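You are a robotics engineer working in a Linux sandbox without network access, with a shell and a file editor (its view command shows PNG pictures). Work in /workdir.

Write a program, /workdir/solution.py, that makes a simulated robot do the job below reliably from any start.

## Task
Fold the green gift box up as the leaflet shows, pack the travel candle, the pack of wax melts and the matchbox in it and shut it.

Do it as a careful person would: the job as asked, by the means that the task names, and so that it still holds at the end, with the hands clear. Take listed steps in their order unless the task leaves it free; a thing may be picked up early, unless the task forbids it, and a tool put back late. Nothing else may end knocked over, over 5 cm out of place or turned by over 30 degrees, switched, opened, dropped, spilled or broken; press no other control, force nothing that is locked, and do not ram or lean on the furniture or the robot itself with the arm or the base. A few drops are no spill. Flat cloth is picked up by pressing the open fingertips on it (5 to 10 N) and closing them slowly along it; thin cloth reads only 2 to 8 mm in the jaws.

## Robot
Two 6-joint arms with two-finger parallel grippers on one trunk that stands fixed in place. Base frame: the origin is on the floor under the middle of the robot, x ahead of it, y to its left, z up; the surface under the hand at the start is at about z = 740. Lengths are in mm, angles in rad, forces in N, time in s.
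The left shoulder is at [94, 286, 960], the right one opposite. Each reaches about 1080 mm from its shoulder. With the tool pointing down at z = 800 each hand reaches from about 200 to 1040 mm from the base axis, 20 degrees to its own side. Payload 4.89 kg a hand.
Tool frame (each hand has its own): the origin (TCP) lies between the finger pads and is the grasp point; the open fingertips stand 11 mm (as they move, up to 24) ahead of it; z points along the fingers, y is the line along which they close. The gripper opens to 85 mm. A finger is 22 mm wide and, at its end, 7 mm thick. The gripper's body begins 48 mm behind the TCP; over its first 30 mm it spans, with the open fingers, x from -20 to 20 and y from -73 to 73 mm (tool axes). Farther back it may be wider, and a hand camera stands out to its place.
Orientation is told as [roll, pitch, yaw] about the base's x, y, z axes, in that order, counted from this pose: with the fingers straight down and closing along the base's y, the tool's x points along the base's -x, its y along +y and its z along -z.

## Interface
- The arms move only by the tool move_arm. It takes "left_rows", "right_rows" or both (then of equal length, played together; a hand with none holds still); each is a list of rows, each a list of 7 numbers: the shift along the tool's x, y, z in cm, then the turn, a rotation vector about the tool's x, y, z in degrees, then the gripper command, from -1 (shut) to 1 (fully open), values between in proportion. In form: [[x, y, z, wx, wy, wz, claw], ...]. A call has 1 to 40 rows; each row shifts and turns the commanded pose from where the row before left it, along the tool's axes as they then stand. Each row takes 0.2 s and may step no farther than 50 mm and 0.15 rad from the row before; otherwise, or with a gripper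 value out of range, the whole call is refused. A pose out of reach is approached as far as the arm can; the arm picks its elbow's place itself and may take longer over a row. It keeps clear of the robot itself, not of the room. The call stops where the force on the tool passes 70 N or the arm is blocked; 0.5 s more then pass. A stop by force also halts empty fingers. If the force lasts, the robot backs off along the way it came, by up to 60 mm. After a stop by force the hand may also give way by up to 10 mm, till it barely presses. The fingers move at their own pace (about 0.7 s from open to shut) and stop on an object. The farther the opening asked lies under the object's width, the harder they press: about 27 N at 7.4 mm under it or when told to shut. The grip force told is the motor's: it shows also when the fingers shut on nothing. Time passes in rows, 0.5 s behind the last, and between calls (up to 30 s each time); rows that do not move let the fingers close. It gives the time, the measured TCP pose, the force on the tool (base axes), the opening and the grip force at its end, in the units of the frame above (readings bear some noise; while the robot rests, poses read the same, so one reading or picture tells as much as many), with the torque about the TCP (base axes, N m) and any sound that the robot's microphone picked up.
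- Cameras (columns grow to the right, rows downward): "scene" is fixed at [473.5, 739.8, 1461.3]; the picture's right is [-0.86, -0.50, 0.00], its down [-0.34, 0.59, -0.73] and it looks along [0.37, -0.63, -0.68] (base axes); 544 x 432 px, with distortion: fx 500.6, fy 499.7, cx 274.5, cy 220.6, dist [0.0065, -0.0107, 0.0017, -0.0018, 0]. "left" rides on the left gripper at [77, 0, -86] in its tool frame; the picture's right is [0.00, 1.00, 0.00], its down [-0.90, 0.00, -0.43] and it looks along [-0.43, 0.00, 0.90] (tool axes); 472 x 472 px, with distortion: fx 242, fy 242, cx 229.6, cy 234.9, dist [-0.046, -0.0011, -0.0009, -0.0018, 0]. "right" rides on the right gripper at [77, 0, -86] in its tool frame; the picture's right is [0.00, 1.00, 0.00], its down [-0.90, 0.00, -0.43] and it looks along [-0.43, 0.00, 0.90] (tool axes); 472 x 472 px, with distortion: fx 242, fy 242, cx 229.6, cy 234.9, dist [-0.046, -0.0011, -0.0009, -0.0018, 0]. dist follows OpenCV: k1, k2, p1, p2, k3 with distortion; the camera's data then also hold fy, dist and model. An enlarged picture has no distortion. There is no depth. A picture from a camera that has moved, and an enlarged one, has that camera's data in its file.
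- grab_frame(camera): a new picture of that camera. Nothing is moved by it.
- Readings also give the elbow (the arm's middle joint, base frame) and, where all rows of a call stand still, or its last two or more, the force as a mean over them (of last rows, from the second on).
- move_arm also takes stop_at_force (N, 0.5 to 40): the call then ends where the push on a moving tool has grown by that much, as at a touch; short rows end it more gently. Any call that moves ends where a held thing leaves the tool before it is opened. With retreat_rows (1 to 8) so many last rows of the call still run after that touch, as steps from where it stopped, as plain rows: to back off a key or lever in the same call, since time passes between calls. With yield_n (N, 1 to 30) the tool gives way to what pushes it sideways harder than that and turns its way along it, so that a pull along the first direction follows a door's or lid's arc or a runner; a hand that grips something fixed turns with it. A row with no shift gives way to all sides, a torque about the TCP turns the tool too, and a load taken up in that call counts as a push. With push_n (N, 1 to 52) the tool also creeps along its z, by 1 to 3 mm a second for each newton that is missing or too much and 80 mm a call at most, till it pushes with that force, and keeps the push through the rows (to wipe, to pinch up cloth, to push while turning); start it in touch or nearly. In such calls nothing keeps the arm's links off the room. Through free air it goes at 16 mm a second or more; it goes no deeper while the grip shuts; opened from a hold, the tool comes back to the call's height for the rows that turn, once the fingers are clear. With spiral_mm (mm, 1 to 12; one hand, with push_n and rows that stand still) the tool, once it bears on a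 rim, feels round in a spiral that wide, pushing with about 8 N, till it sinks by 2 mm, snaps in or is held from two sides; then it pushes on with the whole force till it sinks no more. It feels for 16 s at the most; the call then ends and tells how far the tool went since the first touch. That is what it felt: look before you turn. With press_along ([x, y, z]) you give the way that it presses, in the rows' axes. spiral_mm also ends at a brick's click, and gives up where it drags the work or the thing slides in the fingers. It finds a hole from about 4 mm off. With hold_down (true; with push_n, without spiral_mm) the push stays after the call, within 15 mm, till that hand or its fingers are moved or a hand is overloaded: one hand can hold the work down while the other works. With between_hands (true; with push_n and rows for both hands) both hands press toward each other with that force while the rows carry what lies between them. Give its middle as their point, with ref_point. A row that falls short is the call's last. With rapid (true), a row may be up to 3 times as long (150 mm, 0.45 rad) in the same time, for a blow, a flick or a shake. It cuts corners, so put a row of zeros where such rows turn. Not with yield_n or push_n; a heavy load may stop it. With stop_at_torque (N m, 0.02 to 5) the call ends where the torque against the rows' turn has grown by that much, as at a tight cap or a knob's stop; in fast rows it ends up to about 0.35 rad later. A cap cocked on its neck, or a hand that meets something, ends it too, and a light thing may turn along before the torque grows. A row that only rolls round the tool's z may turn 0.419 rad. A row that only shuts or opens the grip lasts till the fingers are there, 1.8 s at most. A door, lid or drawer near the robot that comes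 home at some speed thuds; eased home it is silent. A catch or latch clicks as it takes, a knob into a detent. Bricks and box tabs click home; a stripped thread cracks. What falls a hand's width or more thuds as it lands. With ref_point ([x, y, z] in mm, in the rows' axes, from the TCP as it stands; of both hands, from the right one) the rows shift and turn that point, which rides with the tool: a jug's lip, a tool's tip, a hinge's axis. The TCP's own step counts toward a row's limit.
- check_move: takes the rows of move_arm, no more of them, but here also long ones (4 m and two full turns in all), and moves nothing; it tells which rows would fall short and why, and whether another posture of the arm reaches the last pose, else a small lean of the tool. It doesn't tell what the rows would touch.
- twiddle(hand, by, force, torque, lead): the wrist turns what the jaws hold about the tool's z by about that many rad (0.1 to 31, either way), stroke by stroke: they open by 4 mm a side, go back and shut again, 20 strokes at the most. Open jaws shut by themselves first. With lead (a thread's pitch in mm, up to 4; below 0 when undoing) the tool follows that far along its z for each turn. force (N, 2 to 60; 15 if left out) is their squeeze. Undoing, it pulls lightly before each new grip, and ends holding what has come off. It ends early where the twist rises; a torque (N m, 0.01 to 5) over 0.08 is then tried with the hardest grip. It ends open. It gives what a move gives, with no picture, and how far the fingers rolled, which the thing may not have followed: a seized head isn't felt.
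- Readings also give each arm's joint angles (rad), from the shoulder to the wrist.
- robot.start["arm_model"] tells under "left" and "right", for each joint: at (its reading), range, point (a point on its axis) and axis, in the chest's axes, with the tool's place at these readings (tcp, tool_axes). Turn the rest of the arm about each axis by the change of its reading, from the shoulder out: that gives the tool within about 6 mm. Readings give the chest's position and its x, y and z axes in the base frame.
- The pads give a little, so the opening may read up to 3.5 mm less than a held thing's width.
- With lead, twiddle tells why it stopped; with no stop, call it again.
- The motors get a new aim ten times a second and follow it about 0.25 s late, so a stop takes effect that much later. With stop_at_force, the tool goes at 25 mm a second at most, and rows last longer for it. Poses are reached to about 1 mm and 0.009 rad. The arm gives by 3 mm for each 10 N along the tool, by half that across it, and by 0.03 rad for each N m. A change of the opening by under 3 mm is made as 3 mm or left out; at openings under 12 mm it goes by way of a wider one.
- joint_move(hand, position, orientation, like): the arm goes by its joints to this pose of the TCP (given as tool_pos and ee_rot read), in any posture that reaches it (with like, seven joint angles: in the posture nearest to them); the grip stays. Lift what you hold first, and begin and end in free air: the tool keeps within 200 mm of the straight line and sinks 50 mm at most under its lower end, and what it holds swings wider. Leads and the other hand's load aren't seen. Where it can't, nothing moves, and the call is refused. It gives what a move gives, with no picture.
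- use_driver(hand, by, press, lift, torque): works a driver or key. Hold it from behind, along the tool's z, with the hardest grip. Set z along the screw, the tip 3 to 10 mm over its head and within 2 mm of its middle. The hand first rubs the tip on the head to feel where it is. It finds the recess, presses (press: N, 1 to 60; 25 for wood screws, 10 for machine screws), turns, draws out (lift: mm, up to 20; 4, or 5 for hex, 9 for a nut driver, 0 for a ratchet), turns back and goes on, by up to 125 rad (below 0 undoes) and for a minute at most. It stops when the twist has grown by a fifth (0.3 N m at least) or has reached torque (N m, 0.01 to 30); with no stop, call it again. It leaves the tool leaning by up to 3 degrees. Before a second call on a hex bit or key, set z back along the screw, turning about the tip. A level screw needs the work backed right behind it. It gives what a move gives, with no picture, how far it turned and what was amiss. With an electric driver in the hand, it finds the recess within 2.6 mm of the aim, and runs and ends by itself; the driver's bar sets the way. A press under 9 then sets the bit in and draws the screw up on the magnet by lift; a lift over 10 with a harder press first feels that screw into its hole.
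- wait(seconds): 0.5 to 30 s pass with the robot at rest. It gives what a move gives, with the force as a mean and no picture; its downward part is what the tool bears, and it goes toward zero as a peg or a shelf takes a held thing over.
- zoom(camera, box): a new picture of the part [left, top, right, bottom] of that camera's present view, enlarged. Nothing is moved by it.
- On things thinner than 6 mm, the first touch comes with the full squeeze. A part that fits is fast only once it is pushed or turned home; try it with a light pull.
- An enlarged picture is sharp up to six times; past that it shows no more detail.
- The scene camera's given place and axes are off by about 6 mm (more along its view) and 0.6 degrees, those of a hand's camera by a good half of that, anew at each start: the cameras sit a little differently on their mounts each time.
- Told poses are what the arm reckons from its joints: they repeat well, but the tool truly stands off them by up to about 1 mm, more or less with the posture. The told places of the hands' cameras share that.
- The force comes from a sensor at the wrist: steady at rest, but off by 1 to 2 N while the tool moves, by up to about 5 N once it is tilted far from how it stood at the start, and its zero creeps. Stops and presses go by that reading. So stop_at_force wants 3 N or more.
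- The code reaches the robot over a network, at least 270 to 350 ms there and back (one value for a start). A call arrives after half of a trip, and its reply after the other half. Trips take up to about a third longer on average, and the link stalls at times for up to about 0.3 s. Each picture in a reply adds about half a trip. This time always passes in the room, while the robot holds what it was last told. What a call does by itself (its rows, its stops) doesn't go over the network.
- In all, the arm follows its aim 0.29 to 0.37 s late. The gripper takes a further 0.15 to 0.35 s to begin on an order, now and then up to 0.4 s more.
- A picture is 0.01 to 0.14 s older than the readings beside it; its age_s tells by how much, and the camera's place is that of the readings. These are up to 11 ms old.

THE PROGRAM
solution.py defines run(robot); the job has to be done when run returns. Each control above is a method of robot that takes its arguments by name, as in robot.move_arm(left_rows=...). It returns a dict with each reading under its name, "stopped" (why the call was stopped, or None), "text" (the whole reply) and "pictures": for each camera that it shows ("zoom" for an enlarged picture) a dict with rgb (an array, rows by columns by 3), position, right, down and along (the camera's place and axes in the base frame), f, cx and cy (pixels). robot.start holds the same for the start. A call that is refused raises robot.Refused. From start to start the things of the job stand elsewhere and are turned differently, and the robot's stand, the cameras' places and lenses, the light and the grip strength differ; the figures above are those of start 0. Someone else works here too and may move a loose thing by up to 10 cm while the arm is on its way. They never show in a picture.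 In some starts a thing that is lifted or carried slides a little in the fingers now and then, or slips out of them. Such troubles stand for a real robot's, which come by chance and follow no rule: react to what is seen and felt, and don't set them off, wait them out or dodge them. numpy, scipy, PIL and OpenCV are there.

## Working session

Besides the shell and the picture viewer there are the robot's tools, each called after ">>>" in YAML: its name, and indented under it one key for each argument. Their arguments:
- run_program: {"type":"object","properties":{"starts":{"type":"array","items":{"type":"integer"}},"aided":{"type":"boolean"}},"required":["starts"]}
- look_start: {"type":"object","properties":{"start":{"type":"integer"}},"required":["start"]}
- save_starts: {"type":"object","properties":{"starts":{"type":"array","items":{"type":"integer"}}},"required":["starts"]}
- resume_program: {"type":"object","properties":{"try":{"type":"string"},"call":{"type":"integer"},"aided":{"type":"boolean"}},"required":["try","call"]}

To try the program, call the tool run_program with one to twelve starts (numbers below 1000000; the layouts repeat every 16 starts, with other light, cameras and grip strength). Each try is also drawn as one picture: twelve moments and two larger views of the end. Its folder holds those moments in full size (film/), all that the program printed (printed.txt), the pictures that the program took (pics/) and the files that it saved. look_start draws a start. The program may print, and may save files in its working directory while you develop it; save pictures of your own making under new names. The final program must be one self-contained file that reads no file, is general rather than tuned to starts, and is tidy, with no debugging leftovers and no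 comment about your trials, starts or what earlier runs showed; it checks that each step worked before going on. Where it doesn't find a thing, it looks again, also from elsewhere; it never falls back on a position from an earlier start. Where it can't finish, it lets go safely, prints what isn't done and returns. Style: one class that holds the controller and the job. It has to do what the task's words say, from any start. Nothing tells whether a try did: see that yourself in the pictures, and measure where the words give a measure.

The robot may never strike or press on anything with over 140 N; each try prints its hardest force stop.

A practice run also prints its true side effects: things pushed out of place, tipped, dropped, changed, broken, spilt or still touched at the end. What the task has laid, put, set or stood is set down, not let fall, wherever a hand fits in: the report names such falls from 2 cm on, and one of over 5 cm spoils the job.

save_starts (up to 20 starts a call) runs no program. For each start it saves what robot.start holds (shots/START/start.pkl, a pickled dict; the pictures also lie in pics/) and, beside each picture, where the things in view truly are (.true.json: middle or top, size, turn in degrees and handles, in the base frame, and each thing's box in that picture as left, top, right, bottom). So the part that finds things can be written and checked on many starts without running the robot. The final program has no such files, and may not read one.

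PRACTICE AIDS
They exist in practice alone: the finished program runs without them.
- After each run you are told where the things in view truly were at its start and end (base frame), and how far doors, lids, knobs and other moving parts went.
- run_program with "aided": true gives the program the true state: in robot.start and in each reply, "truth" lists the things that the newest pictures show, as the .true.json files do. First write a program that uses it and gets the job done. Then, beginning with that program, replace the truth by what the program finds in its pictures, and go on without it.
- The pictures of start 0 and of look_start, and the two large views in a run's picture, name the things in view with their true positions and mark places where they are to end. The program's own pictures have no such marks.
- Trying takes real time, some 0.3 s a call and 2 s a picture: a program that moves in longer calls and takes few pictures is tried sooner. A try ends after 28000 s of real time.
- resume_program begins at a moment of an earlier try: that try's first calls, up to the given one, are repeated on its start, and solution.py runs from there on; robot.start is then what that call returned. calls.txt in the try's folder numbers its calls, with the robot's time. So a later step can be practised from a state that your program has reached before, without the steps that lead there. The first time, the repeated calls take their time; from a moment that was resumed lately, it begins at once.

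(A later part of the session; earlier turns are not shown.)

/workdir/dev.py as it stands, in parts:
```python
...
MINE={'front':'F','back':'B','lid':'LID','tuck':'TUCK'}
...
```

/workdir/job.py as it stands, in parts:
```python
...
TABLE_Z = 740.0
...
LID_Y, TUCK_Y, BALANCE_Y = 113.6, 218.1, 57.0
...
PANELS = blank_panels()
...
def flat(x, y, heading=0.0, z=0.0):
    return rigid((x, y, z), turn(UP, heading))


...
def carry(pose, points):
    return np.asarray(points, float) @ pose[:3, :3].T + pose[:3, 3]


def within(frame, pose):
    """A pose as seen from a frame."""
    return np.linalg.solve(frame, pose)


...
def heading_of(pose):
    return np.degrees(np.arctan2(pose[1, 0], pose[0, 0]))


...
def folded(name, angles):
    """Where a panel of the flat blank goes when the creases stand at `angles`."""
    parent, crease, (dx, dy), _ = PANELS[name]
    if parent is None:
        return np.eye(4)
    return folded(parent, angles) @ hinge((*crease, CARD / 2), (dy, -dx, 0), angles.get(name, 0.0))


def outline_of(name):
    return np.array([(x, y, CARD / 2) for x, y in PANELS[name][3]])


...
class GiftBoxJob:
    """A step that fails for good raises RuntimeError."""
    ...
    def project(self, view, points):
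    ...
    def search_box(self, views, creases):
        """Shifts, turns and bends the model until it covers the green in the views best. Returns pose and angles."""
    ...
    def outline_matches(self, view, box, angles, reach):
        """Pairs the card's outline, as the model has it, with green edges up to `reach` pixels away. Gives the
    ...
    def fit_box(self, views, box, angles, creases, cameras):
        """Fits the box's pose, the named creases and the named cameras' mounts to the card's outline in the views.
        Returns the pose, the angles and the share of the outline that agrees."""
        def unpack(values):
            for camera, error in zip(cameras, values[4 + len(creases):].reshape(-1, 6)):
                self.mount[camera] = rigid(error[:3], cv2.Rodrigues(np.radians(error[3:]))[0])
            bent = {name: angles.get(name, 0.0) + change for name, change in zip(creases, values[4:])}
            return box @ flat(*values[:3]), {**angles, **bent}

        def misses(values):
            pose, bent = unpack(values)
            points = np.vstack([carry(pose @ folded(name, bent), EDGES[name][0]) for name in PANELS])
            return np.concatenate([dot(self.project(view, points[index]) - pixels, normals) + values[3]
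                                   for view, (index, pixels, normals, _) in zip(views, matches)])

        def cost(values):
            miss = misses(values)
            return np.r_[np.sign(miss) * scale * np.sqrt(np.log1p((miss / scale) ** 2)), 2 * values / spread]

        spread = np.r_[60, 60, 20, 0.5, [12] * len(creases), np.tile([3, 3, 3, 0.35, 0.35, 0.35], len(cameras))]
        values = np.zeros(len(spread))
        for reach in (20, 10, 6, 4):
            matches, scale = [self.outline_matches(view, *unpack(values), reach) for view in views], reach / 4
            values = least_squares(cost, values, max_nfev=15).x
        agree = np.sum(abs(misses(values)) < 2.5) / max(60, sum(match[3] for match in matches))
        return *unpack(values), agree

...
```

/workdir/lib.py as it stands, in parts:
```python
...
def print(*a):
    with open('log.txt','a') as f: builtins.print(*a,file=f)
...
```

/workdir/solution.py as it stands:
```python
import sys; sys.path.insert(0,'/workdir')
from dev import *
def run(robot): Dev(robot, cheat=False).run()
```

```bash
cd /workdir; sed -n '/=== 4/,$p' runs/040_start5/log.txt | cut -c1-220
```

```text
=== 4 raise the side walls and roll the inner walls in: call 123 t=378
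[126] raise_side_wall<fold_side_walls L Ro=53 box@682,233,817,-110,55
[128] raise_side_wall<fold_side_walls L Ro=27 box@695,269,741,-110,0
   fit[131] 2v q=0.89 err -0.3,0.1,-0.1 Ro 28/27 B 64/65 LID 1/-0
[133] raise_side_wall<fold_side_walls R Ro=89
[135] raise_side_wall<fold_side_walls R Ro=49
[137] set_jaw<withdraw L F=83
   fit[141] 2v q=0.98 err -0.0,0.2,0.1 B 64/65 LID 1/-0 F 83/83 Ro 51/49
[144] set_jaw<grip_card L o=2.0 Lbe=90
[145] fold_side_walls<_run_code L B=88
[146] roll_inner_wall<fold_side_walls R Ri=11 Ro=90 Rt=74
[147] roll_inner_wall<fold_side_walls R Ri=51 Rt=93
[148] roll_inner_wall<fold_side_walls R Rbe=92 Rfe=89 Ri=56
[149] roll_inner_wall<fold_side_walls R Ri=62 Rt=97
[150] roll_inner_wall<fold_side_walls R Rbe=90 Ri=84 Rt=85
[151] roll_inner_wall<fold_side_walls R Ri=106 Rt=74
[152] set_jaw<roll_inner_wall R o=6.9 
[153] set_jaw<withdraw R Ri=101 Rt=78
[157] set_jaw<grip_card R o=6.9 
[161] slide_to<fold_side_walls R box@694,209,741,-65,0
[163] raise_side_wall<fold_side_walls R box@676,246,817,-65,54
[165] raise_side_wall<fold_side_walls R box@694,209,741,-65,0
   fit[168] 2v q=1.06 err 0.9,-0.1,0.0 Lo 28/nan B 87/88 LID 1/-0
[170] raise_side_wall<fold_side_walls L Lo=90
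[172] raise_side_wall<fold_side_walls L Lo=50
[174] roll_inner_wall<fold_side_walls L Lbe=95 Li=12 Lo=91 Lt=73
[175] roll_inner_wall<fold_side_walls L STOP in row 17 (left hand): the held thing left the tool; t Lbe=92 Lfe=90 Li=54 Lt=88
[177] roll_inner_wall<fold_side_walls L STOP in row 3 (left hand): the held thing left the tool; th Li=58
[179] roll_inner_wall<fold_side_walls L Li=69 Lt=92
[180] roll_inner_wall<fold_side_walls L STOP in row 3 (left hand): the held thing left the tool; th Li=78 Lt=89
[182] roll_inner_wall<fold_side_walls L Lbe=90 Li=102 Lt=78
[183] set_jaw<roll_inner_wall L o=6.4 
[184] set_jaw<withdraw L Li=99
[187] slide_to<fold_side_walls R box@696,210,741,-89,0
   fit[193] 2v q=0.98 err 0.4,-0.0,-0.5 LID -4/-0 Lt 90/81 Rt 90/80
[196] press<lock_wall L F=[-2.3 -0.4 12.2] Li=94 Lt=85
[198] travel<lock_wall L box@696,210,745,-90,4
[199] lock_wall<fold_side_walls L box@697,210,748,-90,7
[200] press<lock_wall L F=[-3.3  0.  13.5] B=84 box@704,214,741,-96,0
[204] press<lock_wall L F=[-3.5 -0.6 15.3] Li=92 Lt=88
[208] press<lock_wall R F=[-1.7  0.6 11.1] Ri=94 Rt=86
[211] lock_wall<fold_side_walls R box@705,214,747,-95,7
[212] press<lock_wall R F=[-0.9  0.1 13.7] LID=-7 Rw=-6 box@712,213,741,-95,0
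[213] withdraw<lock_wall R LID=-1 Rw=-1 box@716,210,741,-92,0
[216] press<lock_wall R F=[-2.8  0.3 15.6] 
=== 5 pack the things: call 217 t=637
   spot[219] True candle [ 0.2 -0.5]
[222] set_jaw<take L o=56.0 
[223] take<pack L candle@934,535,788,93,0
[225] travel<pack L candle@661,190,845,94,0
[226] pack<pack_things L candle@696,191,817,94,0
[227] set_down<pack L candle@709,191,765,94,0
[228] set_down<pack L STOP in row 8 (left hand): the force on the tool changed by candle@709,191,755,94,0
[231] pack<pack_things L candle@710,165,755,90,0
   fit[236] 2v q=0.90 err 0.6,2.9,-0.1 LID -8/-1
   spot[236] True candle [-1.4  1.1]
   spot[241] True melts [-0.6 -0.9] -0
[244] set_jaw<take L o=39.6 
[245] take<pack L melts@811,-66,783,-158,0
[246] travel<pack L melts@687,237,840,178,0
[247] pack<pack_things L melts@722,235,812,178,0
[248] set_down<pack L melts@726,235,759,178,0
[249] set_down<pack L STOP in row 8 (left hand): the force on the tool changed by melts@726,235,751,178,0
[251] pack<pack_things L melts@727,260,751,175,0
   fit[256] 2v q=0.74 err 0.6,1.1,0.3 LID -9/-1
   spot[256] True melts [ 0.1 -0.3] -0
   spot[258] True matchbox [-0.5 -0.2] -0
[261] set_jaw<take L o=36.0 
[262] take<pack L matchbox@705,-183,783,72,0
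[263] travel<pack L matchbox@682,214,840,179,0
[264] pack<pack_things L matchbox@702,214,812,179,0
[265] set_down<pack L STOP in row 16 (left hand): the force on the tool changed b matchbox@702,214,767,179,0
[266] set_jaw<pack L matchbox@702,214,750,175,0
   fit[270] 2v q=0.83 err 0.4,1.0,-0.4 LID -9/-1
   spot[270] True matchbox [ 0.4 -0.3] 1
=== 6 fold the lid's wings: call 270 t=759
[273] set_jaw<grip_card L o=6.9 
[276] sweep<fold_wings R Rw=147
[278] sweep<fold_wings R Rw=85
   fit[282] 2v q=0.94 err 1.7,7.1,0.3 Rw 89/nan LID -9/-1 TUCK 4/nan
[285] set_jaw<grip_card R o=6.9 
[286] set_jaw<withdraw L candle@710,162,755,91,0
[289] sweep<fold_wings L Lw=151
[291] sweep<fold_wings L Lw=90
   fit[295] 2v q=0.92 err -0.2,-0.4,-0.1 Lw 93/nan LID -12/-2 TUCK 7/nan
=== 7 fold the tuck flap: call 295 t=849
[298] set_jaw<fold_tuck L LID=-5
[299] fold_tuck<_run_code L TUCK=74
[300] wait<fold_tuck LID=-8
[301] fold_tuck<_run_code L B=91 LID=3 TUCK=52
[302] set_jaw<withdraw L TUCK=43
   fit[306] 2v q=0.95 err 1.6,-4.8,0.5 LID 1/2 TUCK 45/43
=== 8 shut the lid: call 306 t=887
[311] shut_lid<_run_code R STOP in row 5 (right hand): the force on the tool changed b 
[312] press<shut_lid R F=[-5.7 -0.4 19. ] 
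[314] shut_lid<_run_code L !heard: click, click F=87 LID=73 Rw=89 TUCK=71 box@720,207,741,-95,0 matchbox@707,212,750,173,0 melts@734,258,751,172,0 candle@713,162,755,88,0
[315] shut_lid<_run_code L LID=86 TUCK=40
[316] press<shut_lid L TUCK=27
[317] withdraw<shut_lid L LID=56 TUCK=34
[319] travel<look L LID=53
   fit[321] 2v q=1.00 err 1.0,0.4,-0.0 LID 55/53 TUCK 31/34
FAIL RuntimeError('the left hand cannot reach its work') ['g:62', 'shut_lid:1666', 'fold_tuck:1637', 'travel:710']
[322] set_jaw<withdraw R F=[-0.1 -2.2 14.4] box@723,207,741,-95,0 matchbox@710,212,750,173,0 melts@737,258,751,172,0 candle@716,162,755,88,0
```

```bash
cd /workdir; sed -n '/=== 4/,/=== 6/p' runs/040_start14/log.txt | cut -c1-200 | tail -45; echo; sed -n '/=== 4/,/=== 6/p' runs/040_start13/log.txt | cut -c1-200 | tail -36
```

```text
[218] set_jaw<withdraw L Li=98 Lt=81
[221] slide_to<fold_side_walls R box@559,-410,741,-100,0
   fit[227] 2v q=0.81 err 1.1,0.5,0.6 LID -2/-0 Lt 90/nan Rt 90/85
[230] press<lock_wall L F=[-1.9  1.  11.2] !heard: click, click F=87 Li=91 Lt=88
[233] lock_wall<fold_side_walls R box@564,-411,741,-99,0
[234] press<lock_wall R F=[-3.   0.3 10.3] !heard: click, click Ri=91 Rt=88
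=== 5 pack the things: call 235 t=664
[237] travel<take R pillar candle@1315,-325,800,135,0
   spot[238] True candle [2.7 1.1]
[241] set_jaw<take R o=56.3 
[242] take<put_aside R candle@986,-86,788,-27,0
[243] travel<put_aside R candle@961,-115,788,-27,0
[244] set_down<put_aside R candle@961,-115,763,-27,0
[245] set_down<put_aside R candle@962,-115,753,-27,0
   spot[250] True candle [-0.   0.5]
[253] set_jaw<take R o=56.3 
[254] take<pack R candle@961,-114,788,-27,0
[255] travel<pack R candle@522,-423,845,-66,0
[256] pack<pack_things R candle@556,-428,816,-66,0
[257] set_down<pack R candle@568,-430,763,-66,0
[258] set_down<pack R STOP in row 8 (right hand): the force on the tool changed b candle@569,-430,755,-66,0
[260] pack<pack_things R candle@564,-456,755,-77,0
   fit[265] 2v q=0.87 err 0.2,0.7,0.4 LID -0/-0
   spot[265] True candle [0.1 0.9]
[266] travel<take R pillar candle@672,-983,795,135,0
   spot[267] True melts [-0.7  0. ] 0
[270] set_jaw<take R o=39.5 
[271] take<pack R melts@631,-736,784,-128,0
[272] travel<pack R melts@535,-380,841,171,0
[273] pack<pack_things R melts@569,-385,813,171,0
[274] set_down<pack R melts@573,-386,760,171,0
[275] set_down<pack R STOP in row 8 (right hand): the force on the tool changed b melts@574,-386,751,171,0
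   fit[281] 2v q=0.86 err -0.0,0.7,0.2 LID -0/-0
   spot[281] True melts [0.8 0.7] 0
   spot[283] True matchbox [-0.  -0.7] -0
[286] set_jaw<take R o=36.0 
[287] take<pack R matchbox@384,-560,783,121,0
[288] travel<pack R matchbox@532,-403,840,-9,0
[289] pack<pack_things R matchbox@553,-405,811,-9,0
[290] set_down<pack R STOP in row 15 (right hand): the force on the tool changed  matchbox@553,-405,768,-9,0
[291] set_jaw<pack R matchbox@553,-406,768,-9,16
[292] withdraw<pack R matchbox@553,-407,768,-9,22
   fit[295] 2v q=0.86 err -0.3,0.8,0.2 LID -0/-0
   spot[295] True matchbox [ 5.8 -2.1] -0
=== 6 fold the lid's wings: call 295 t=806

[222] press<lock_wall L F=[-0.7 -0.8 12.2] !heard: click, click Li=92 Lt=88
[226] press<lock_wall R F=[-2.   0.3 11.9] !heard: click, click Ri=91 Rt=88
=== 5 pack the things: call 227 t=663
[228] make_way<travel L F=89
   spot[230] True candle [0.  0.5]
[233] set_jaw<take R o=56.0 
[234] take<pack R candle@917,-159,787,76,0
[235] travel<pack R candle@539,-403,844,36,0
[236] pack<pack_things R candle@573,-409,816,36,0
[237] set_down<pack R candle@586,-411,763,36,0
[238] set_down<pack R STOP in row 8 (right hand): the force on the tool changed b candle@587,-412,755,36,0
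[240] pack<pack_things R candle@583,-438,755,31,0
   fit[246] 2v q=0.91 err 0.0,0.3,0.2 LID -2/-2
   spot[246] True candle [-2.2  1.4]
[247] travel<take R pillar candle@530,-1124,795,135,0
   spot[249] True melts [0.1 1.6] 0
[252] set_jaw<take R o=39.5 
[253] take<pack R melts@407,-792,784,-95,0
[254] travel<pack R melts@545,-361,839,171,0
[256] pack<pack_things R melts@582,-367,813,171,1
[257] set_down<pack R melts@587,-368,760,171,1
[258] set_down<pack R STOP in row 8 (right hand): the force on the tool changed b melts@587,-369,751,171,0
[260] pack<pack_things R melts@591,-343,751,172,0
   fit[265] 2v q=0.96 err -0.1,0.2,-0.0 LID -2/-2
   spot[265] True melts [ 0.3 -0.2] -0
   spot[267] True matchbox [-2.6 -0.1] 0
[270] set_jaw<take R o=36.0 
[271] take<pack R matchbox@351,-616,783,36,0
[272] travel<pack R matchbox@541,-382,837,171,1
[273] pack<pack_things R matchbox@562,-386,809,171,1
[274] set_down<pack R matchbox@562,-386,756,171,2
[275] set_down<pack R STOP in row 4 (right hand): the force on the tool changed b matchbox@562,-386,753,171,2
[276] set_jaw<pack R matchbox@561,-385,750,171,0
   fit[280] 2v q=0.94 err -0.1,0.4,0.2 LID -2/-2
   spot[280] True matchbox [ 1.7 -0.5] -0
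=== 6 fold the lid's wings: call 280 t=788
```

```bash
cd /workdir; ls runs/040_start14 | head -30; sed -n 272,284p runs/040_start14/calls.txt | cut -c1-260; echo; sed -n 192,218p runs/040_start5/calls.txt | cut -c1-260
```

```text
calls.txt
film
film.png
log.txt
mark_0.pkl
mark_1.pkl
mark_2.pkl
mark_3.pkl
mark_4.pkl
mark_5.pkl
mark_6.pkl
mark_7.pkl
mark_8.pkl
pics
printed.txt
solution.py
v_108_box.pkl
v_10_thing.pkl
v_126_box.pkl
v_142_box.pkl
v_160_box.pkl
v_167_box.pkl
v_177_box.pkl
v_17_thing.pkl
v_19_thing.pkl
v_204_box.pkl
v_21_thing.pkl
v_227_box.pkl
v_238_thing.pkl
v_250_thing.pkl
272 756.7 s move_arm
273 758.3 s move_arm
274 762.5 s move_arm
275 765.2 s move_arm
276 766.4 s move_arm
277 768.4 s move_arm
278 770.0 s move_arm
279 772.5 s move_arm
280 772.8 s zoom
281 773.4 s zoom
282 778.8 s move_arm
283 779.1 s zoom
284 781.1 s move_arm

192 588.9 s zoom
193 589.5 s zoom
194 593.8 s move_arm
195 595.0 s move_arm
196 597.3 s move_arm
197 598.8 s move_arm
198 601.0 s move_arm
199 602.3 s move_arm
200 604.5 s move_arm
201 605.9 s move_arm
202 608.8 s move_arm
203 610.0 s move_arm
204 612.3 s move_arm
205 613.8 s move_arm
206 616.4 s move_arm
207 617.7 s move_arm
208 620.0 s move_arm
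209 621.4 s move_arm
210 623.7 s move_arm
211 625.0 s move_arm
212 627.2 s move_arm
213 628.7 s move_arm
214 631.7 s move_arm
215 633.0 s move_arm
216 635.2 s move_arm
217 636.8 s move_arm
218 642.1 s move_arm
```

```bash
cd /workdir; for s in 8 13 14 5; do echo "--- $s"; grep -n -A14 "roll_inner_wall.*set_jaw\|set_jaw<roll" runs/040_start$s/log.txt | grep -v "^--" | cut -c1-170 | tail -16; done; ls runs
```

```text
--- 8
94-[194] roll_inner_wall<fold_side_walls L Lbe=90 Li=96 Lt=78
95:[195] set_jaw<roll_inner_wall L o=6.5 Li=107 Lt=74
96-[196] set_jaw<withdraw L Li=98 Lt=81
97-[199] slide_to<fold_side_walls R box@694,172,741,-100,0
98-   fit[205] 2v q=0.90 err -0.5,-0.1,-0.4 LID -1/-0 Lt 90/82 Rt 90/82
99-[207] lock_wall<fold_side_walls L box@698,173,741,-103,0
100-[208] press<lock_wall L F=[-1.7 -0.2 11.6] !heard: click, click Li=91 Lt=88
101-[211] lock_wall<fold_side_walls R box@702,169,741,-99,0
102-[212] press<lock_wall R F=[-3.2  0.1 11.9] !heard: click, click Ri=91 Rt=88
103-=== 5 pack the things: call 213 t=611
104-[214] travel<take L F=89
105-   spot[215] True candle [1.2 3.7]
106-[218] set_jaw<take L o=55.9 candle@1013,380,753,-25,0
107-[219] take<pack L candle@1012,380,787,-25,0
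108-[221] travel<pack L candle@658,160,843,-36,0
109-[222] pack<pack_things L candle@692,154,816,-36,0
--- 13
95-[208] roll_inner_wall<fold_side_walls L Li=107 Lt=73
96:[209] set_jaw<roll_inner_wall L o=6.5 
97-[210] set_jaw<withdraw L Li=101 Lt=78
98-[213] slide_to<fold_side_walls R box@576,-390,741,-100,0
99-   fit[219] 2v q=0.87 err 0.2,0.3,0.0 LID -4/-0 Lt 90/nan Rt 90/83
100-[222] press<lock_wall L F=[-0.7 -0.8 12.2] !heard: click, click Li=92 Lt=88
101-[226] press<lock_wall R F=[-2.   0.3 11.9] !heard: click, click Ri=91 Rt=88
102-=== 5 pack the things: call 227 t=663
103-[228] make_way<travel L F=89
104-   spot[230] True candle [0.  0.5]
105-[233] set_jaw<take R o=56.0 
106-[234] take<pack R candle@917,-159,787,76,0
107-[235] travel<pack R candle@539,-403,844,36,0
108-[236] pack<pack_things R candle@573,-409,816,36,0
109-[237] set_down<pack R candle@586,-411,763,36,0
110-[238] set_down<pack R STOP in row 8 (right hand): the force on the tool changed b candle@587,-412,755,36,0
--- 14
101-[216] roll_inner_wall<fold_side_walls L Li=83 Lt=86 Ri=95
102:[217] set_jaw<roll_inner_wall L o=6.3 Li=107 Lt=74
103-[218] set_jaw<withdraw L Li=98 Lt=81
104-[221] slide_to<fold_side_walls R box@559,-410,741,-100,0
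105-   fit[227] 2v q=0.81 err 1.1,0.5,0.6 LID -2/-0 Lt 90/nan Rt 90/85
106-[230] press<lock_wall L F=[-1.9  1.  11.2] !heard: click, click F=87 Li=91 Lt=88
107-[233] lock_wall<fold_side_walls R box@564,-411,741,-99,0
108-[234] press<lock_wall R F=[-3.   0.3 10.3] !heard: click, click Ri=91 Rt=88
109-=== 5 pack the things: call 235 t=664
110-[237] travel<take R pillar candle@1315,-325,800,135,0
111-   spot[238] True candle [2.7 1.1]
112-[241] set_jaw<take R o=56.3 
113-[242] take<put_aside R candle@986,-86,788,-27,0
114-[243] travel<put_aside R candle@961,-115,788,-27,0
115-[244] set_down<put_aside R candle@961,-115,763,-27,0
116-[245] set_down<put_aside R candle@962,-115,753,-27,0
--- 5
85-[182] roll_inner_wall<fold_side_walls L Lbe=90 Li=102 Lt=78
86:[183] set_jaw<roll_inner_wall L o=6.4 
87-[184] set_jaw<withdraw L Li=99
88-[187] slide_to<fold_side_walls R box@696,210,741,-89,0
89-   fit[193] 2v q=0.98 err 0.4,-0.0,-0.5 LID -4/-0 Lt 90/81 Rt 90/80
90-[196] press<lock_wall L F=[-2.3 -0.4 12.2] Li=94 Lt=85
91-[198] travel<lock_wall L box@696,210,745,-90,4
92-[199] lock_wall<fold_side_walls L box@697,210,748,-90,7
93-[200] press<lock_wall L F=[-3.3  0.  13.5] B=84 box@704,214,741,-96,0
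94-[204] press<lock_wall L F=[-3.5 -0.6 15.3] Li=92 Lt=88
95-[208] press<lock_wall R F=[-1.7  0.6 11.1] Ri=94 Rt=86
96-[211] lock_wall<fold_side_walls R box@705,214,747,-95,7
97-[212] press<lock_wall R F=[-0.9  0.1 13.7] LID=-7 Rw=-6 box@712,213,741,-95,0
98-[213] withdraw<lock_wall R LID=-1 Rw=-1 box@716,210,741,-92,0
99-[216] press<lock_wall R F=[-2.8  0.3 15.6] 
100-=== 5 pack the things: call 217 t=637
002_start0
003_start0
004_start0
005_start0
006_start0
007_start0
008_start0
009_start0
010_start0
011_start0
012_start0
013_start0
014_start0
015_start0
016_start0
017_start0
018_start0
019_start0
020_start0
021_start0
022_start0
023_start0
024_start0
025_start0
026_start0
027_start0
028_start0
029_start0
030_start0
032_start0
032_start2
033_start1
033_start13
033_start3
033_start8
034_start8
035_start8
036_start1
036_start13
036_start3
036_start8
037_start13
037_start3
038_start1
039_start13
040_start13
040_start14
040_start5
040_start8
```

```bash
cd /workdir; cat runs/024_start0/log.txt | cut -c1-240 | tail -40; cat runs/024_start0/printed.txt | tail -20; cat geo.py
```

```text
[119] set_jaw<run R F=85 Lbe=90 Lfe=90 Li=96 Lo=90 Lt=84 Rfe=89 Ri=99 Ro=90 Rt=80 Rw=13 box@672,109,741,-90,0 matchbox@899,-40,748,-161,0 melts@807,-87,749,-152,0 candle@932,410,753,-36,0
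[120] run<_run_code R Rbe=89
[121] press<run R F=[-0.6 -0.4  4.4] !heard: click, click Ri=91 Rt=88
    right off by [0. 0. 5.] 0.3deg
5 Lbe=90 Lfe=90 Li=96 Lo=90 Lt=84 Rbe=89 Rfe=89 Ri=91 Ro=90 Rt=88 Rw=13 61.799999999999955
[122] press<run R F=[ 0.  -0.1 14.3] 
    right off by [0. 0. 5.] 0.4deg
15 Lbe=90 Lfe=90 Li=96 Lo=90 Lt=84 Rbe=90 Rfe=90 Ri=91 Ro=90 Rt=88 Rw=13 61.5
[123] press<run R F=[-5.3 -1.3 30.3] Ri=84 Rt=96
    right off by [0. 0. 5.] 0.4deg
30 Lbe=90 Lfe=90 Li=96 Lo=90 Lt=84 Rbe=90 Rfe=90 Ri=84 Ro=90 Rt=96 Rw=13 61.10000000000002
[124] lift<let_go R 
    right off by [-0.5 -0.6 -9.9] 0.2deg
Lbe=90 Lfe=90 Li=96 Lo=90 Lt=84 Rbe=89 Rfe=89 Ri=84 Ro=90 Rt=96 Rw=13
[125] set_jaw<run L 
[126] run<_run_code L 
[127] lift<run L B=86
MARK free call 127
[128] run<_run_code R 
[129] peek<run 
[130] peek<run 
   state B=86 F=86 LID=-2 Lt=84 Rbe=89 Rfe=90 Ri=84 Ro=90 Rt=95 Rw=13
[131] lift<run R 
[132] peek<run 
[133] peek<run 
   state LID=-2 Lfe=89 Li=95 Lo=90 Lt=84 Rbe=89 Rfe=90 Ri=84 Ro=90 Rt=95 Rw=13
"""dev: clearance of the hand model to the panels"""
from job import *
np.set_printoptions(precision=1, suppress=True, linewidth=200)
def samples(name, step=2.5):
    o = np.array(PANELS[name][3], 'f4'); lo, hi = o.min(0), o.max(0)
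    P = [(x, y) for x in np.arange(lo[0], hi[0], step*2) for y in np.arange(lo[1], hi[1], step*2) if cv2.pointPolygonTest(o, (float(x), float(y)), False) >= 0]
    for a, b in zip(o, np.roll(o, -1, 0)): P += list(np.linspace(a, b, int(np.linalg.norm(a-b)/step)+2))
    P = np.array(P); return np.c_[P, np.full(len(P), CARD/2)]
S = {n: samples(n) for n in PANELS}
def boxd(P, lo, hi):
    d = np.maximum(np.array(lo)-P, P-np.array(hi)); return np.linalg.norm(np.maximum(d, 0), axis=1)+np.minimum(d.max(1), 0)
def hand_dist(pose, op, P):
    Q = carry(np.linalg.inv(pose), P); t = tip_ahead(op); h = op/2; A = Q.copy(); A[:, 1] = np.abs(A[:, 1])
    parts = {'pad': boxd(A, (-11, h, t-37.5), (11, h+5.8, t)), 'backing': boxd(A, (-7, h+5, t-42), (7, h+13, t-6.5))}
    a, b = vec(h+13, t-46), vec(57+op*.14, -66); L = b-a; s = np.clip((A[:, 1:]-a)@L/(L@L), 0, 1)
    dl = np.linalg.norm(A[:, 1:]-a-s[:, None]*L, axis=1)-7; dx = np.abs(A[:, 0])-19
    parts['link'] = np.hypot(np.maximum(dl, 0), np.maximum(dx, 0))+np.minimum(np.maximum(dl, dx), 0)
    parts['palm'] = boxd(A, (-20, -50, -90), (20, 45, -48))
    r = np.hypot(Q[:, 0], Q[:, 1])-40; dz = np.maximum(Q[:, 2]+83, -315-Q[:, 2]); parts['body'] = np.hypot(np.maximum(r, 0), np.maximum(dz, 0))+np.minimum(np.maximum(r, dz), 0)
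    parts['cam'] = boxd(Q, (30, -13, -117), (97, 13, -83)); parts['block'] = boxd(Q, (-55, -17, -120), (-30, 17, -83))
    k = min(parts, key=lambda k: parts[k].min()); return parts[k].min(), k
TABLE = np.array([(x, y, 0) for x in range(-400, 401, 5) for y in range(-400, 401, 5)], float)
def report(tag, pose, op, angles, near=8, skip=(), frame=np.eye(4)):
    out = []
    for n in PANELS:
        if n in skip: continue
        d, k = hand_dist(pose, op, carry(frame@folded(n, angles), S[n]))
        if d < near: out.append(f'{n}:{k} {d:.0f}')
    d, k = hand_dist(pose, op, TABLE)
    if d < near: out.append(f'table:{k} {d:.0f}')
    print(tag, ' | '.join(out))
```

```bash
cd /workdir; grep -h "click" runs/*/log.txt | cut -c1-160; python3 - <<'E'
import pickle
d=pickle.load(open('/workdir/shots/5/start.pkl','rb'))
print(d.keys())
import json,glob
f=sorted(glob.glob('/workdir/shots/5/pics/*.true.json'))
for t in json.load(open(f[-1]))[:30] if isinstance(json.load(open(f[-1])),list) else json.load(open(f[-1])).items(): print(str(t)[:330])
E
```

```text
[121] press<run R F=[-0.6 -0.4  4.4] !heard: click, click Ri=91 Rt=88
[212] st_close<run L F=[-2.8  2.5  7.8] o=55.9 !heard: click, click B=89 F=89 LID=54 Li=91 Lt=89 Lw=88 Rw=88 TUCK=93 box@633,110,754,-88,14 matchbox@637,109,762
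[203] st_close<run L F=[ 0.3  2.1 18.6] o=74.1 !heard: click, click F=89 LID=28 Lt=97 Rw=87 TUCK=54 box@670,109,741,-88,0 matchbox@664,109,750,-178,0 melts@677,
[164] travel<st_click L B=86 F=87 Lbe=89 Lfe=89 Li=95 Lo=90 Lt=84 Rw=13 box@673,109,741,-90,0 matchbox@667,109,750,180,0 melts@681,167,751,171,0 candle@688,57,7
[165] st_click<run L 
[166] press<st_click L F=[-1.4  1.1 12.7] !heard: click, click F=89 LID=-3 Li=91 Lt=88
[129] travel<st_click L 
[130] st_click<run L 
[131] press<st_click L F=[-1.9  1.  12.3] !heard: click, click B=88 F=89 LID=-3 Li=90 Lt=89
[209] press<lock_wall L F=[-2.6  0.6 11.4] !heard: click, click Li=91 Lt=89
[213] press<lock_wall R F=[-3.3 -0.2 10.8] !heard: click, click Ri=91 Rt=88
[196] press<lock_wall R F=[-3.  -0.7 11.9] !heard: click, click F=87 Ri=91 Rt=89
[200] press<lock_wall L F=[-2.6  0.2 12. ] !heard: click, click Li=91 Lt=88
[149] raise_side_wall<fold_side_walls R !heard: click, click box@608,126,816,-91,54
[177] press<lock_wall L F=[-2.6  0.2 11. ] !heard: click, click F=89 Li=91 Lt=89
[222] press<lock_wall L F=[-0.7 -0.8 12.2] !heard: click, click Li=92 Lt=88
[226] press<lock_wall R F=[-2.   0.3 11.9] !heard: click, click Ri=91 Rt=88
[230] press<lock_wall L F=[-1.9  1.  11.2] !heard: click, click F=87 Li=91 Lt=88
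[234] press<lock_wall R F=[-3.   0.3 10.3] !heard: click, click Ri=91 Rt=88
[314] shut_lid<_run_code L !heard: click, click F=87 LID=73 Rw=89 TUCK=71 box@720,207,741,-95,0 matchbox@707,212,750,173,0 melts@734,258,751,172,0 candle@713,16
[208] press<lock_wall L F=[-1.7 -0.2 11.6] !heard: click, click Li=91 Lt=88
[212] press<lock_wall R F=[-3.2  0.1 11.9] !heard: click, click Ri=91 Rt=88
dict_keys(['stopped', 'text', 'clock', 'left_tool_pos', 'left_ee_rot', 'left_ft_force', 'left_moment', 'left_opening', 'left_grasp_force', 'left_joint angles', 'left_elbow', 'right_tool_pos', 'right_ee_rot', 'right_ft_force', 'right_moment', 'right_opening', 'right_grasp_force', 'right_joint angles', 'right_elbow', 'chest position', 'chest axes', 'pictures', 'arm_model'])
('time_s', 0.0)
('things', [{'name': 'green gift box', 'centre': [749.0, 281.0, 741.0], 'size': [181.0, 107.0, 2.0], 'yaw': -94.0, 'tilt': 0, 'foot_top_z': [740.0, 742.0], 'box': [264, 232, 361, 320]}, {'name': 'travel candle', 'centre': [907.0, 508.0, 753.0], 'size': [56.0, 56.0, 26.0], 'yaw': 93.0, 'tilt': 0, 'foot_top_z': [740.0, 766.0], 'bo
```

```bash
cd /workdir; for s in 038_start1 039_start13 040_start8 040_start13 040_start14; do echo "--- $s"; sed -n '/=== 6/,$p' runs/$s/log.txt | cut -c1-150 | grep -v "set_jaw<grip"; done; grep -n "def st_click" -A14 old/*.py | head -40; sed -n 1,30p runs/024_start0/solution.py
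```

```text
--- 038_start1
--- 039_start13
--- 040_start8
=== 6 fold the lid's wings: call 264 t=731
[269] sweep<fold_wings R Rw=157
[271] sweep<fold_wings R Rw=93
   fit[275] 2v q=0.82 err 0.5,0.8,-0.5 Rw 91/nan LID -3/-2 TUCK 4/nan
[282] sweep<fold_wings L Lw=155
[284] sweep<fold_wings L Lw=92
   fit[288] 2v q=0.88 err -1.6,-0.1,0.6 Lw 95/nan LID -4/-1 TUCK 6/nan
=== 7 fold the tuck flap: call 288 t=818
[291] set_jaw<fold_tuck L LID=-6
[292] fold_tuck<_run_code L B=86 LID=-11 TUCK=73
[294] fold_tuck<_run_code L B=90 LID=5 TUCK=47
[295] set_jaw<withdraw L LID=2 TUCK=43
   fit[299] 2v q=0.95 err -0.5,-0.1,0.1 LID 2/2 TUCK 42/42
=== 8 shut the lid: call 299 t=854
[304] shut_lid<_run_code R STOP in row 5 (right hand): the force on the tool changed b 
[305] press<shut_lid R F=[-5.3  0.9 17.4] 
[307] shut_lid<_run_code L LID=57 TUCK=133
[308] shut_lid<_run_code L LID=86 TUCK=94
[309] press<shut_lid L LID=91 TUCK=89
   fit[314] 2v q=0.97 err -1.0,-0.2,-0.3 LID 90/91 TUCK 90/89
--- 040_start13
=== 6 fold the lid's wings: call 280 t=788
[285] sweep<fold_wings L Lw=154 box@577,-393,741,-99,0
[287] sweep<fold_wings L Lw=90
   fit[291] 2v q=0.91 err 1.0,0.7,0.2 Lw 90/nan LID -2/-2 TUCK 1/nan
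[298] sweep<fold_wings R Rw=154
[300] sweep<fold_wings R Rw=90
   fit[304] 2v q=0.83 err 1.3,-1.4,0.2 Rw 91/nan LID -2/-1 TUCK 1/nan
=== 7 fold the tuck flap: call 304 t=878
[307] set_jaw<fold_tuck R LID=-4
[308] fold_tuck<_run_code R F=[0.1 0.3 7.3] B=84 LID=-18 TUCK=88
[310] fold_tuck<_run_code R B=91 LID=2 TUCK=54
[311] set_jaw<withdraw R LID=-3
[312] withdraw<fold_tuck R TUCK=51
   fit[315] 2v q=0.97 err -1.7,0.0,-0.8 LID -1/-3 TUCK 49/51
=== 8 shut the lid: call 315 t=915
[320] shut_lid<_run_code L STOP in row 5 (left hand): the force on the tool changed by 
[321] press<shut_lid L F=[-3.9 -0.3 18.8] 
[323] shut_lid<_run_code R LID=58 TUCK=117
[324] shut_lid<_run_code R LID=85 TUCK=94
[325] press<shut_lid R LID=91 TUCK=88
   fit[330] 2v q=0.82 err -0.9,-0.6,-0.3 LID 90/91 TUCK 90/88
--- 040_start14
=== 6 fold the lid's wings: call 295 t=806
[300] sweep<fold_wings L Lw=153
[302] sweep<fold_wings L Lw=91
   fit[306] 2v q=0.95 err 0.9,-1.5,0.1 Lw 94/nan LID -3/-2 TUCK 5/nan
[312] travel<sweep R F=90
[313] sweep<fold_wings R Rw=153 matchbox@553,-408,767,-6,23
[315] sweep<fold_wings R Rw=89
   fit[319] 2v q=0.85 err 0.8,0.5,0.4 Rw 92/nan LID -2/-1 TUCK 1/nan
=== 7 fold the tuck flap: call 319 t=895
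[322] set_jaw<fold_tuck R LID=-5
[323] fold_tuck<_run_code R B=84 LID=-15 TUCK=84
[325] fold_tuck<_run_code R B=91 LID=3 TUCK=52
[326] set_jaw<withdraw R LID=-1 TUCK=49
   fit[330] 2v q=0.92 err 0.1,1.0,-0.8 LID 0/-1 TUCK 48/49
=== 8 shut the lid: call 330 t=931
[335] shut_lid<_run_code L STOP in row 5 (left hand): the force on the tool changed by 
[336] press<shut_lid L F=[-2.8  3.9 17.5] 
[338] shut_lid<_run_code R LID=58 TUCK=121
[339] shut_lid<_run_code R LID=86 TUCK=93
[340] press<shut_lid R LID=91 TUCK=89
[343] travel<look R matchbox@553,-410,767,-3,23
   fit[345] 2v q=0.84 err -0.2,-0.4,-0.2 LID 90/91 TUCK 90/89
old/stages.py:112:def st_click(j,hand):
old/stages.py-113-    s=SIDE[hand]; p=j.box@tool((s*88.5,0,61.5),(-s*.15,0,-1),(s,0,0))
old/stages.py-114-    j.travel(hand,shifted(p,30*UP),0,height=200); j.go(hand,shifted(p,4*UP)); j.press(hand,12,None,None,None,None,None,None); log('click' in j.now['text']); j.let_go(hand)
import sys; sys.path.insert(0,'/workdir')
from stages import *
def run(robot):
    j=Dev(robot,resume='023:box'); j.spy.loud=True; h='right'
    j.set_jaw(h,0)
    p=j.box@tool((88,-4,66),-UP,(0,-1,0)); j.go(h,p); 
    for n in (5,15,30):
        j.press(h,n); log(n,j.spy.state(True),j.pose(h)[2,3]-740-24)
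    j.let_go(h,30); log(j.spy.state(True))
    j.set_jaw('left',25); j.go('left',back(j.aim['left'],80)); j.lift('left',vec(-100,250,0)); j.mark('free')
    j.go(h,j.box@tool((60,-10,130),(0,.1,-1),(-1,-.6,0)),step=20); j.peek((85,10,10),50,'right')
    j.lift(h,vec(0,-200,60));  j.peek((0,0,50),130)
```

```bash
cd /workdir; cat > ovl.py <<'E'
"""dev: python3 ovl.py run call  -> /tmp/a.png, refit and overlay"""
import sys, pickle, glob
from job import *
from dev import MINE
np.set_printoptions(precision=1, suppress=True, linewidth=200)
def load(f):
    views, mount, truth, box, angles, creases = pickle.load(open(f, 'rb'))
    for v in views: v['colour'] = v['colour'].astype('f4')
    j = GiftBoxJob.__new__(GiftBoxJob); j.mount, j.box, j.angles = mount, box, angles
    b = truth['green gift box']; t = flat(*b['centre'][:2], b['yaw'], TABLE_Z)
    return j, views, truth, t, creases
def draw(j, v, box, angles):
    im = v['rgb'].copy(); k = 640/max(im.shape); im = cv2.resize(im, None, fx=k, fy=k)
    for n in PANELS:
        c = j.project(v, carry(box@folded(n, angles), outline_of(n)))*k
        cv2.polylines(im, [np.int32(c*8)], True, (255, 0, 0), 1, cv2.LINE_AA, 3)
    idx, px, nr, _ = j.outline_matches(v, box, angles, 4)
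    for p in px*k: cv2.circle(im, tuple(np.int32(p)), 1, (255, 255, 0), -1)
    out = np.zeros((640, 640, 3), 'u1'); out[:im.shape[0], :im.shape[1]] = im; return out
if __name__ == '__main__':
    ims = []
    for call in sys.argv[2:]:
        j, views, truth, t, creases = load(f'runs/{sys.argv[1]}/v_{call}_box.pkl')
        b, a, q = j.fit_box(views, *j.search_box(views, creases), creases, [])
        print(call, q, within(t, b)[:2, 3], heading_of(within(t, b)), {c: round(a[c]) for c in creases}, {k: round(v) for k, v in a.items()}, {k: round(v['now']) for k, v in truth.items() if 'now' in v})
        ims.append(np.hstack([draw(j, v, b, a) for v in views]))
    cv2.imwrite('/tmp/a.png', np.vstack(ims)[..., ::-1])
E
python3 ovl.py 040_start5 282 306
```

```text
282 0.9367088607594937 [1.7 7.1] 0.3383323175427543 {'right wing': 89, 'lid': -9, 'tuck': 4} {'front': 90, 'back': 90, 'lid': -9, 'left back ear': 90, 'left front ear': 90, 'left wing': 0, 'right back ear': 90, 'right front ear': 90, 'right wing': 89, 'right outer': 90, 'right rim': 90, 'right inner': 90, 'left outer': 90, 'left rim': 90, 'left inner': 90, 'tuck': 4} {'Lfe': 90, 'Li': 93, 'Lt': 87, 'Lo': 90, 'Ri': 92, 'F': 84, 'Rt': 88, 'Lbe': 90, 'Rfe': 89, 'Ro': 90, 'B': 84, 'Rbe': 89, 'Lw': 0, 'LID': -1, 'TUCK': 0, 'Rw': 85}
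306 0.949748743718593 [ 1.6 -4.8] 0.468728444936286 {'lid': 1, 'tuck': 45} {'front': 90, 'back': 90, 'lid': 1, 'left back ear': 90, 'left front ear': 90, 'left wing': 93, 'right back ear': 90, 'right front ear': 90, 'right wing': 89, 'right outer': 90, 'right rim': 90, 'right inner': 90, 'left outer': 90, 'left rim': 90, 'left inner': 90, 'tuck': 45} {'Lfe': 89, 'Li': 93, 'Lt': 87, 'Lo': 90, 'Ri': 94, 'F': 84, 'Rt': 87, 'Lbe': 89, 'Rfe': 90, 'Ro': 90, 'B': 91, 'Rbe': 90, 'Lw': 89, 'LID': 2, 'TUCK': 43, 'Rw': 85}
```

View /tmp/a.png

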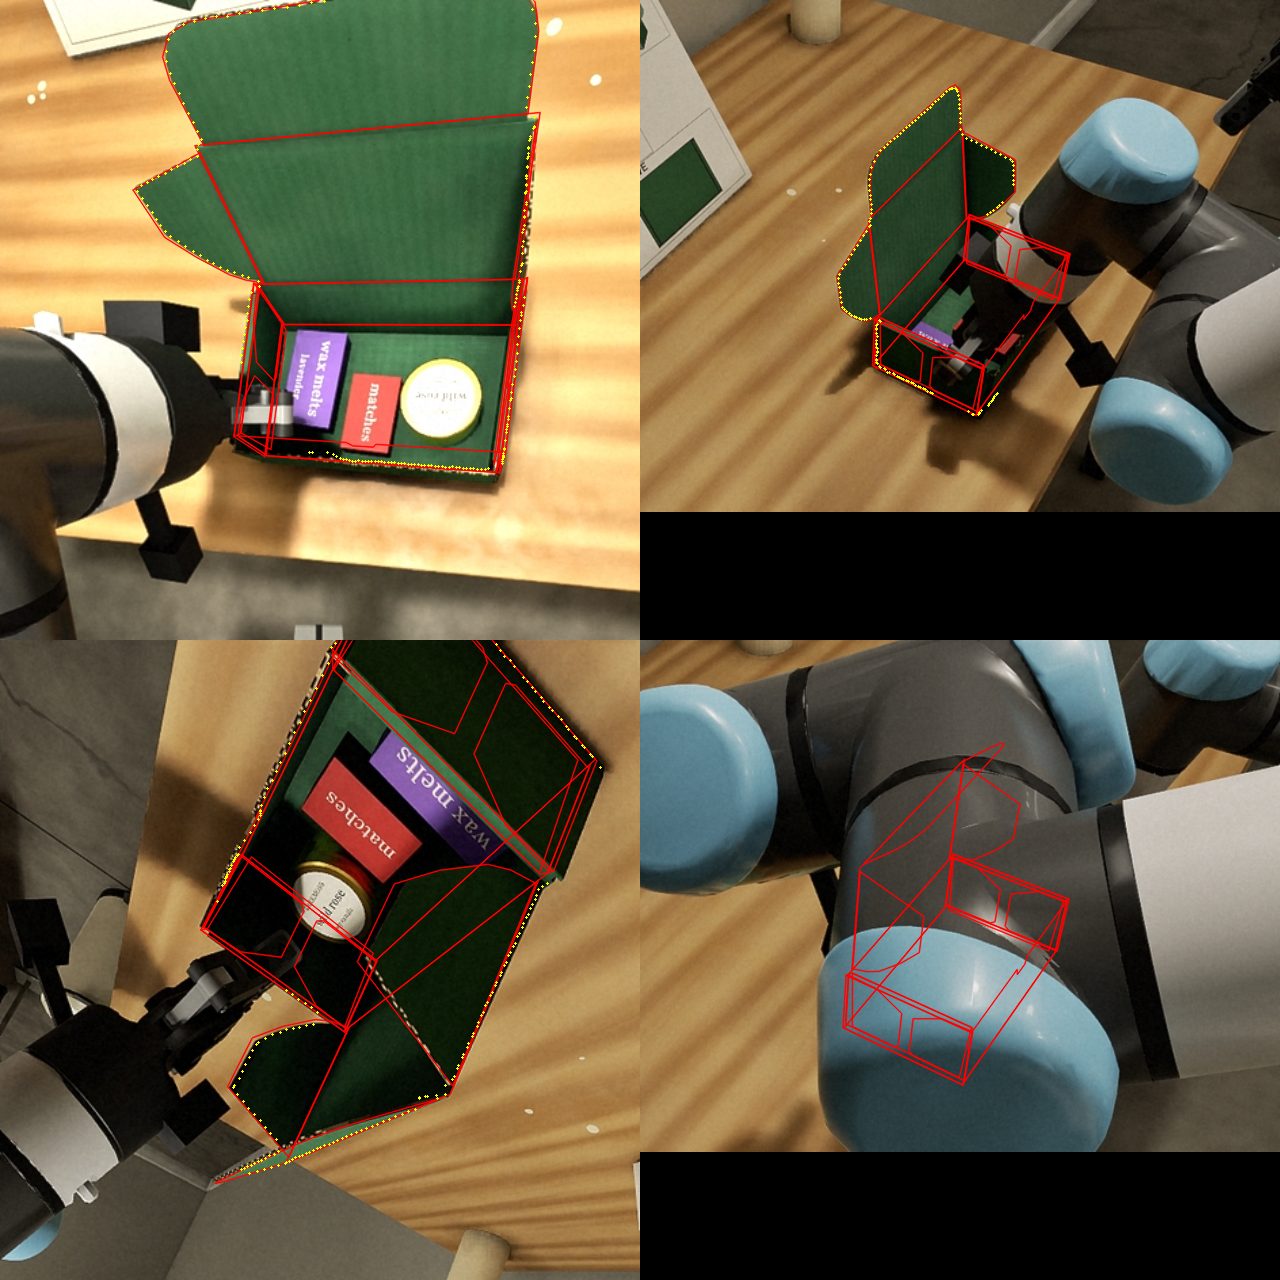

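```bash
cd /workdir; cat > /tmp/f1.py <<'E'
import sys; sys.path.insert(0,'/workdir')
from ovl import *
import job, re, inspect, textwrap
src = textwrap.dedent(inspect.getsource(GiftBoxJob.fit_box)).replace('[12] * len(creases)', '[SP if c in ("front","back") else 12 for c in creases]')
exec(src, job.__dict__); GiftBoxJob.fit_box = job.fit_box
rows = []
for f in sorted(glob.glob('runs/04*/v_*_box.pkl')+glob.glob('runs/036*/v_*_box.pkl')):
    j, views, truth, t, creases = load(f)
    if j.angles.get('left rim', 0) < 80 or j.angles.get('right rim', 0) < 80: continue
    creases = tuple(c for c in creases if c not in ('front', 'back'))
    j.angles.update(front=89, back=89)
    s = j.search_box(views, creases); out = []
    for sp, more in ((0, ()), (1.5, ('front', 'back')), (4, ('front', 'back'))):
        job.SP = sp
        b, a, q = j.fit_box(views, *s, creases+more, [])
        T = {k: truth[MINE[k]]['now'] for k in ('front', 'back', 'lid', 'tuck')}
        knee = lambda box, ang: carry(box@folded('lid', ang), (0, TUCK_Y, 0))
        e = within(t, b)[:2, 3]; k = (knee(b, a)-knee(t, T))@t[:3, :3]
        out.append((*e, k[1], a['front']-T['front'], a['back']-T['back']))
    rows.append(out)
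    if np.abs(np.array(out)[:, :3]).max() > 2.5: print(f[5:], 'F%.0f B%.0f' % (T['front'], T['back']), *np.array(out))
R = np.array(rows); print(len(R)); print(np.sqrt((R**2).mean(0))); print(np.abs(R).max(0))
E
python3 /tmp/f1.py
```

```text
040_start5/v_236_box.pkl F84 B84 [ 0.7  2.8 -2.   5.3  5.3] [ 0.7  2.2 -0.6  6.1  1.3] [ 0.7  1.9 -0.4  6.6  0.4]
040_start5/v_256_box.pkl F84 B84 [ 0.6  1.2 -2.6  5.3  5.3] [ 0.6  0.5 -1.3  2.1  0. ] [ 0.6  0.7 -1.1  0.8 -0.5]
040_start5/v_306_box.pkl F84 B91 [ 1.7 -3.4  0.1  5.3 -2.2] [ 1.8 -0.4  0.2  2.2 -0.3] [1.8 0.4 0.4 1.2 0.4]
040_start8/v_250_box.pkl F89 B89 [-0.3  0.6 -0.8 -0.4 -0.4] [-0.3  6.9  0.  -2.6  3.4] [-0.3  7.2 -0.1 -3.2  4.2]
56
[[0.9 0.9 1.3 2.4 2. ]
 [0.9 1.1 0.9 2.4 1.2]
 [0.9 1.2 0.9 2.8 1.5]]
[[1.7 3.4 2.6 5.3 5.3]
 [1.8 6.9 2.  6.1 3.4]
 [1.8 7.2 2.  8.5 4.2]]
```

```bash
cd /workdir; sed -n 257,266p runs/040_start14/calls.txt | tr '\n' ';'; echo; sed -n 257,266p runs/040_start13/calls.txt | tr '\n' ';'; python3 ovl.py 040_start14 281 295 >/dev/null; python3 - <<'E'
import cv2
a=cv2.imread('/tmp/a.png'); import numpy as np
cv2.imwrite('/tmp/a.png', np.hstack([a[:640,:640],a[640:,:640]]))
E
```

```text
257 723.2 s move_arm;258 725.8 s move_arm;259 727.8 s move_arm;260 730.8 s move_arm;261 732.0 s move_arm;262 733.5 s move_arm;263 737.0 s move_arm;264 737.4 s zoom;265 738.0 s zoom;266 742.2 s move_arm;
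257 740.0 s move_arm;258 742.6 s move_arm;259 744.8 s move_arm;260 747.8 s move_arm;261 749.0 s move_arm;262 750.6 s move_arm;263 753.5 s move_arm;264 754.0 s zoom;265 754.6 s zoom;266 759.3 s move_arm;
```

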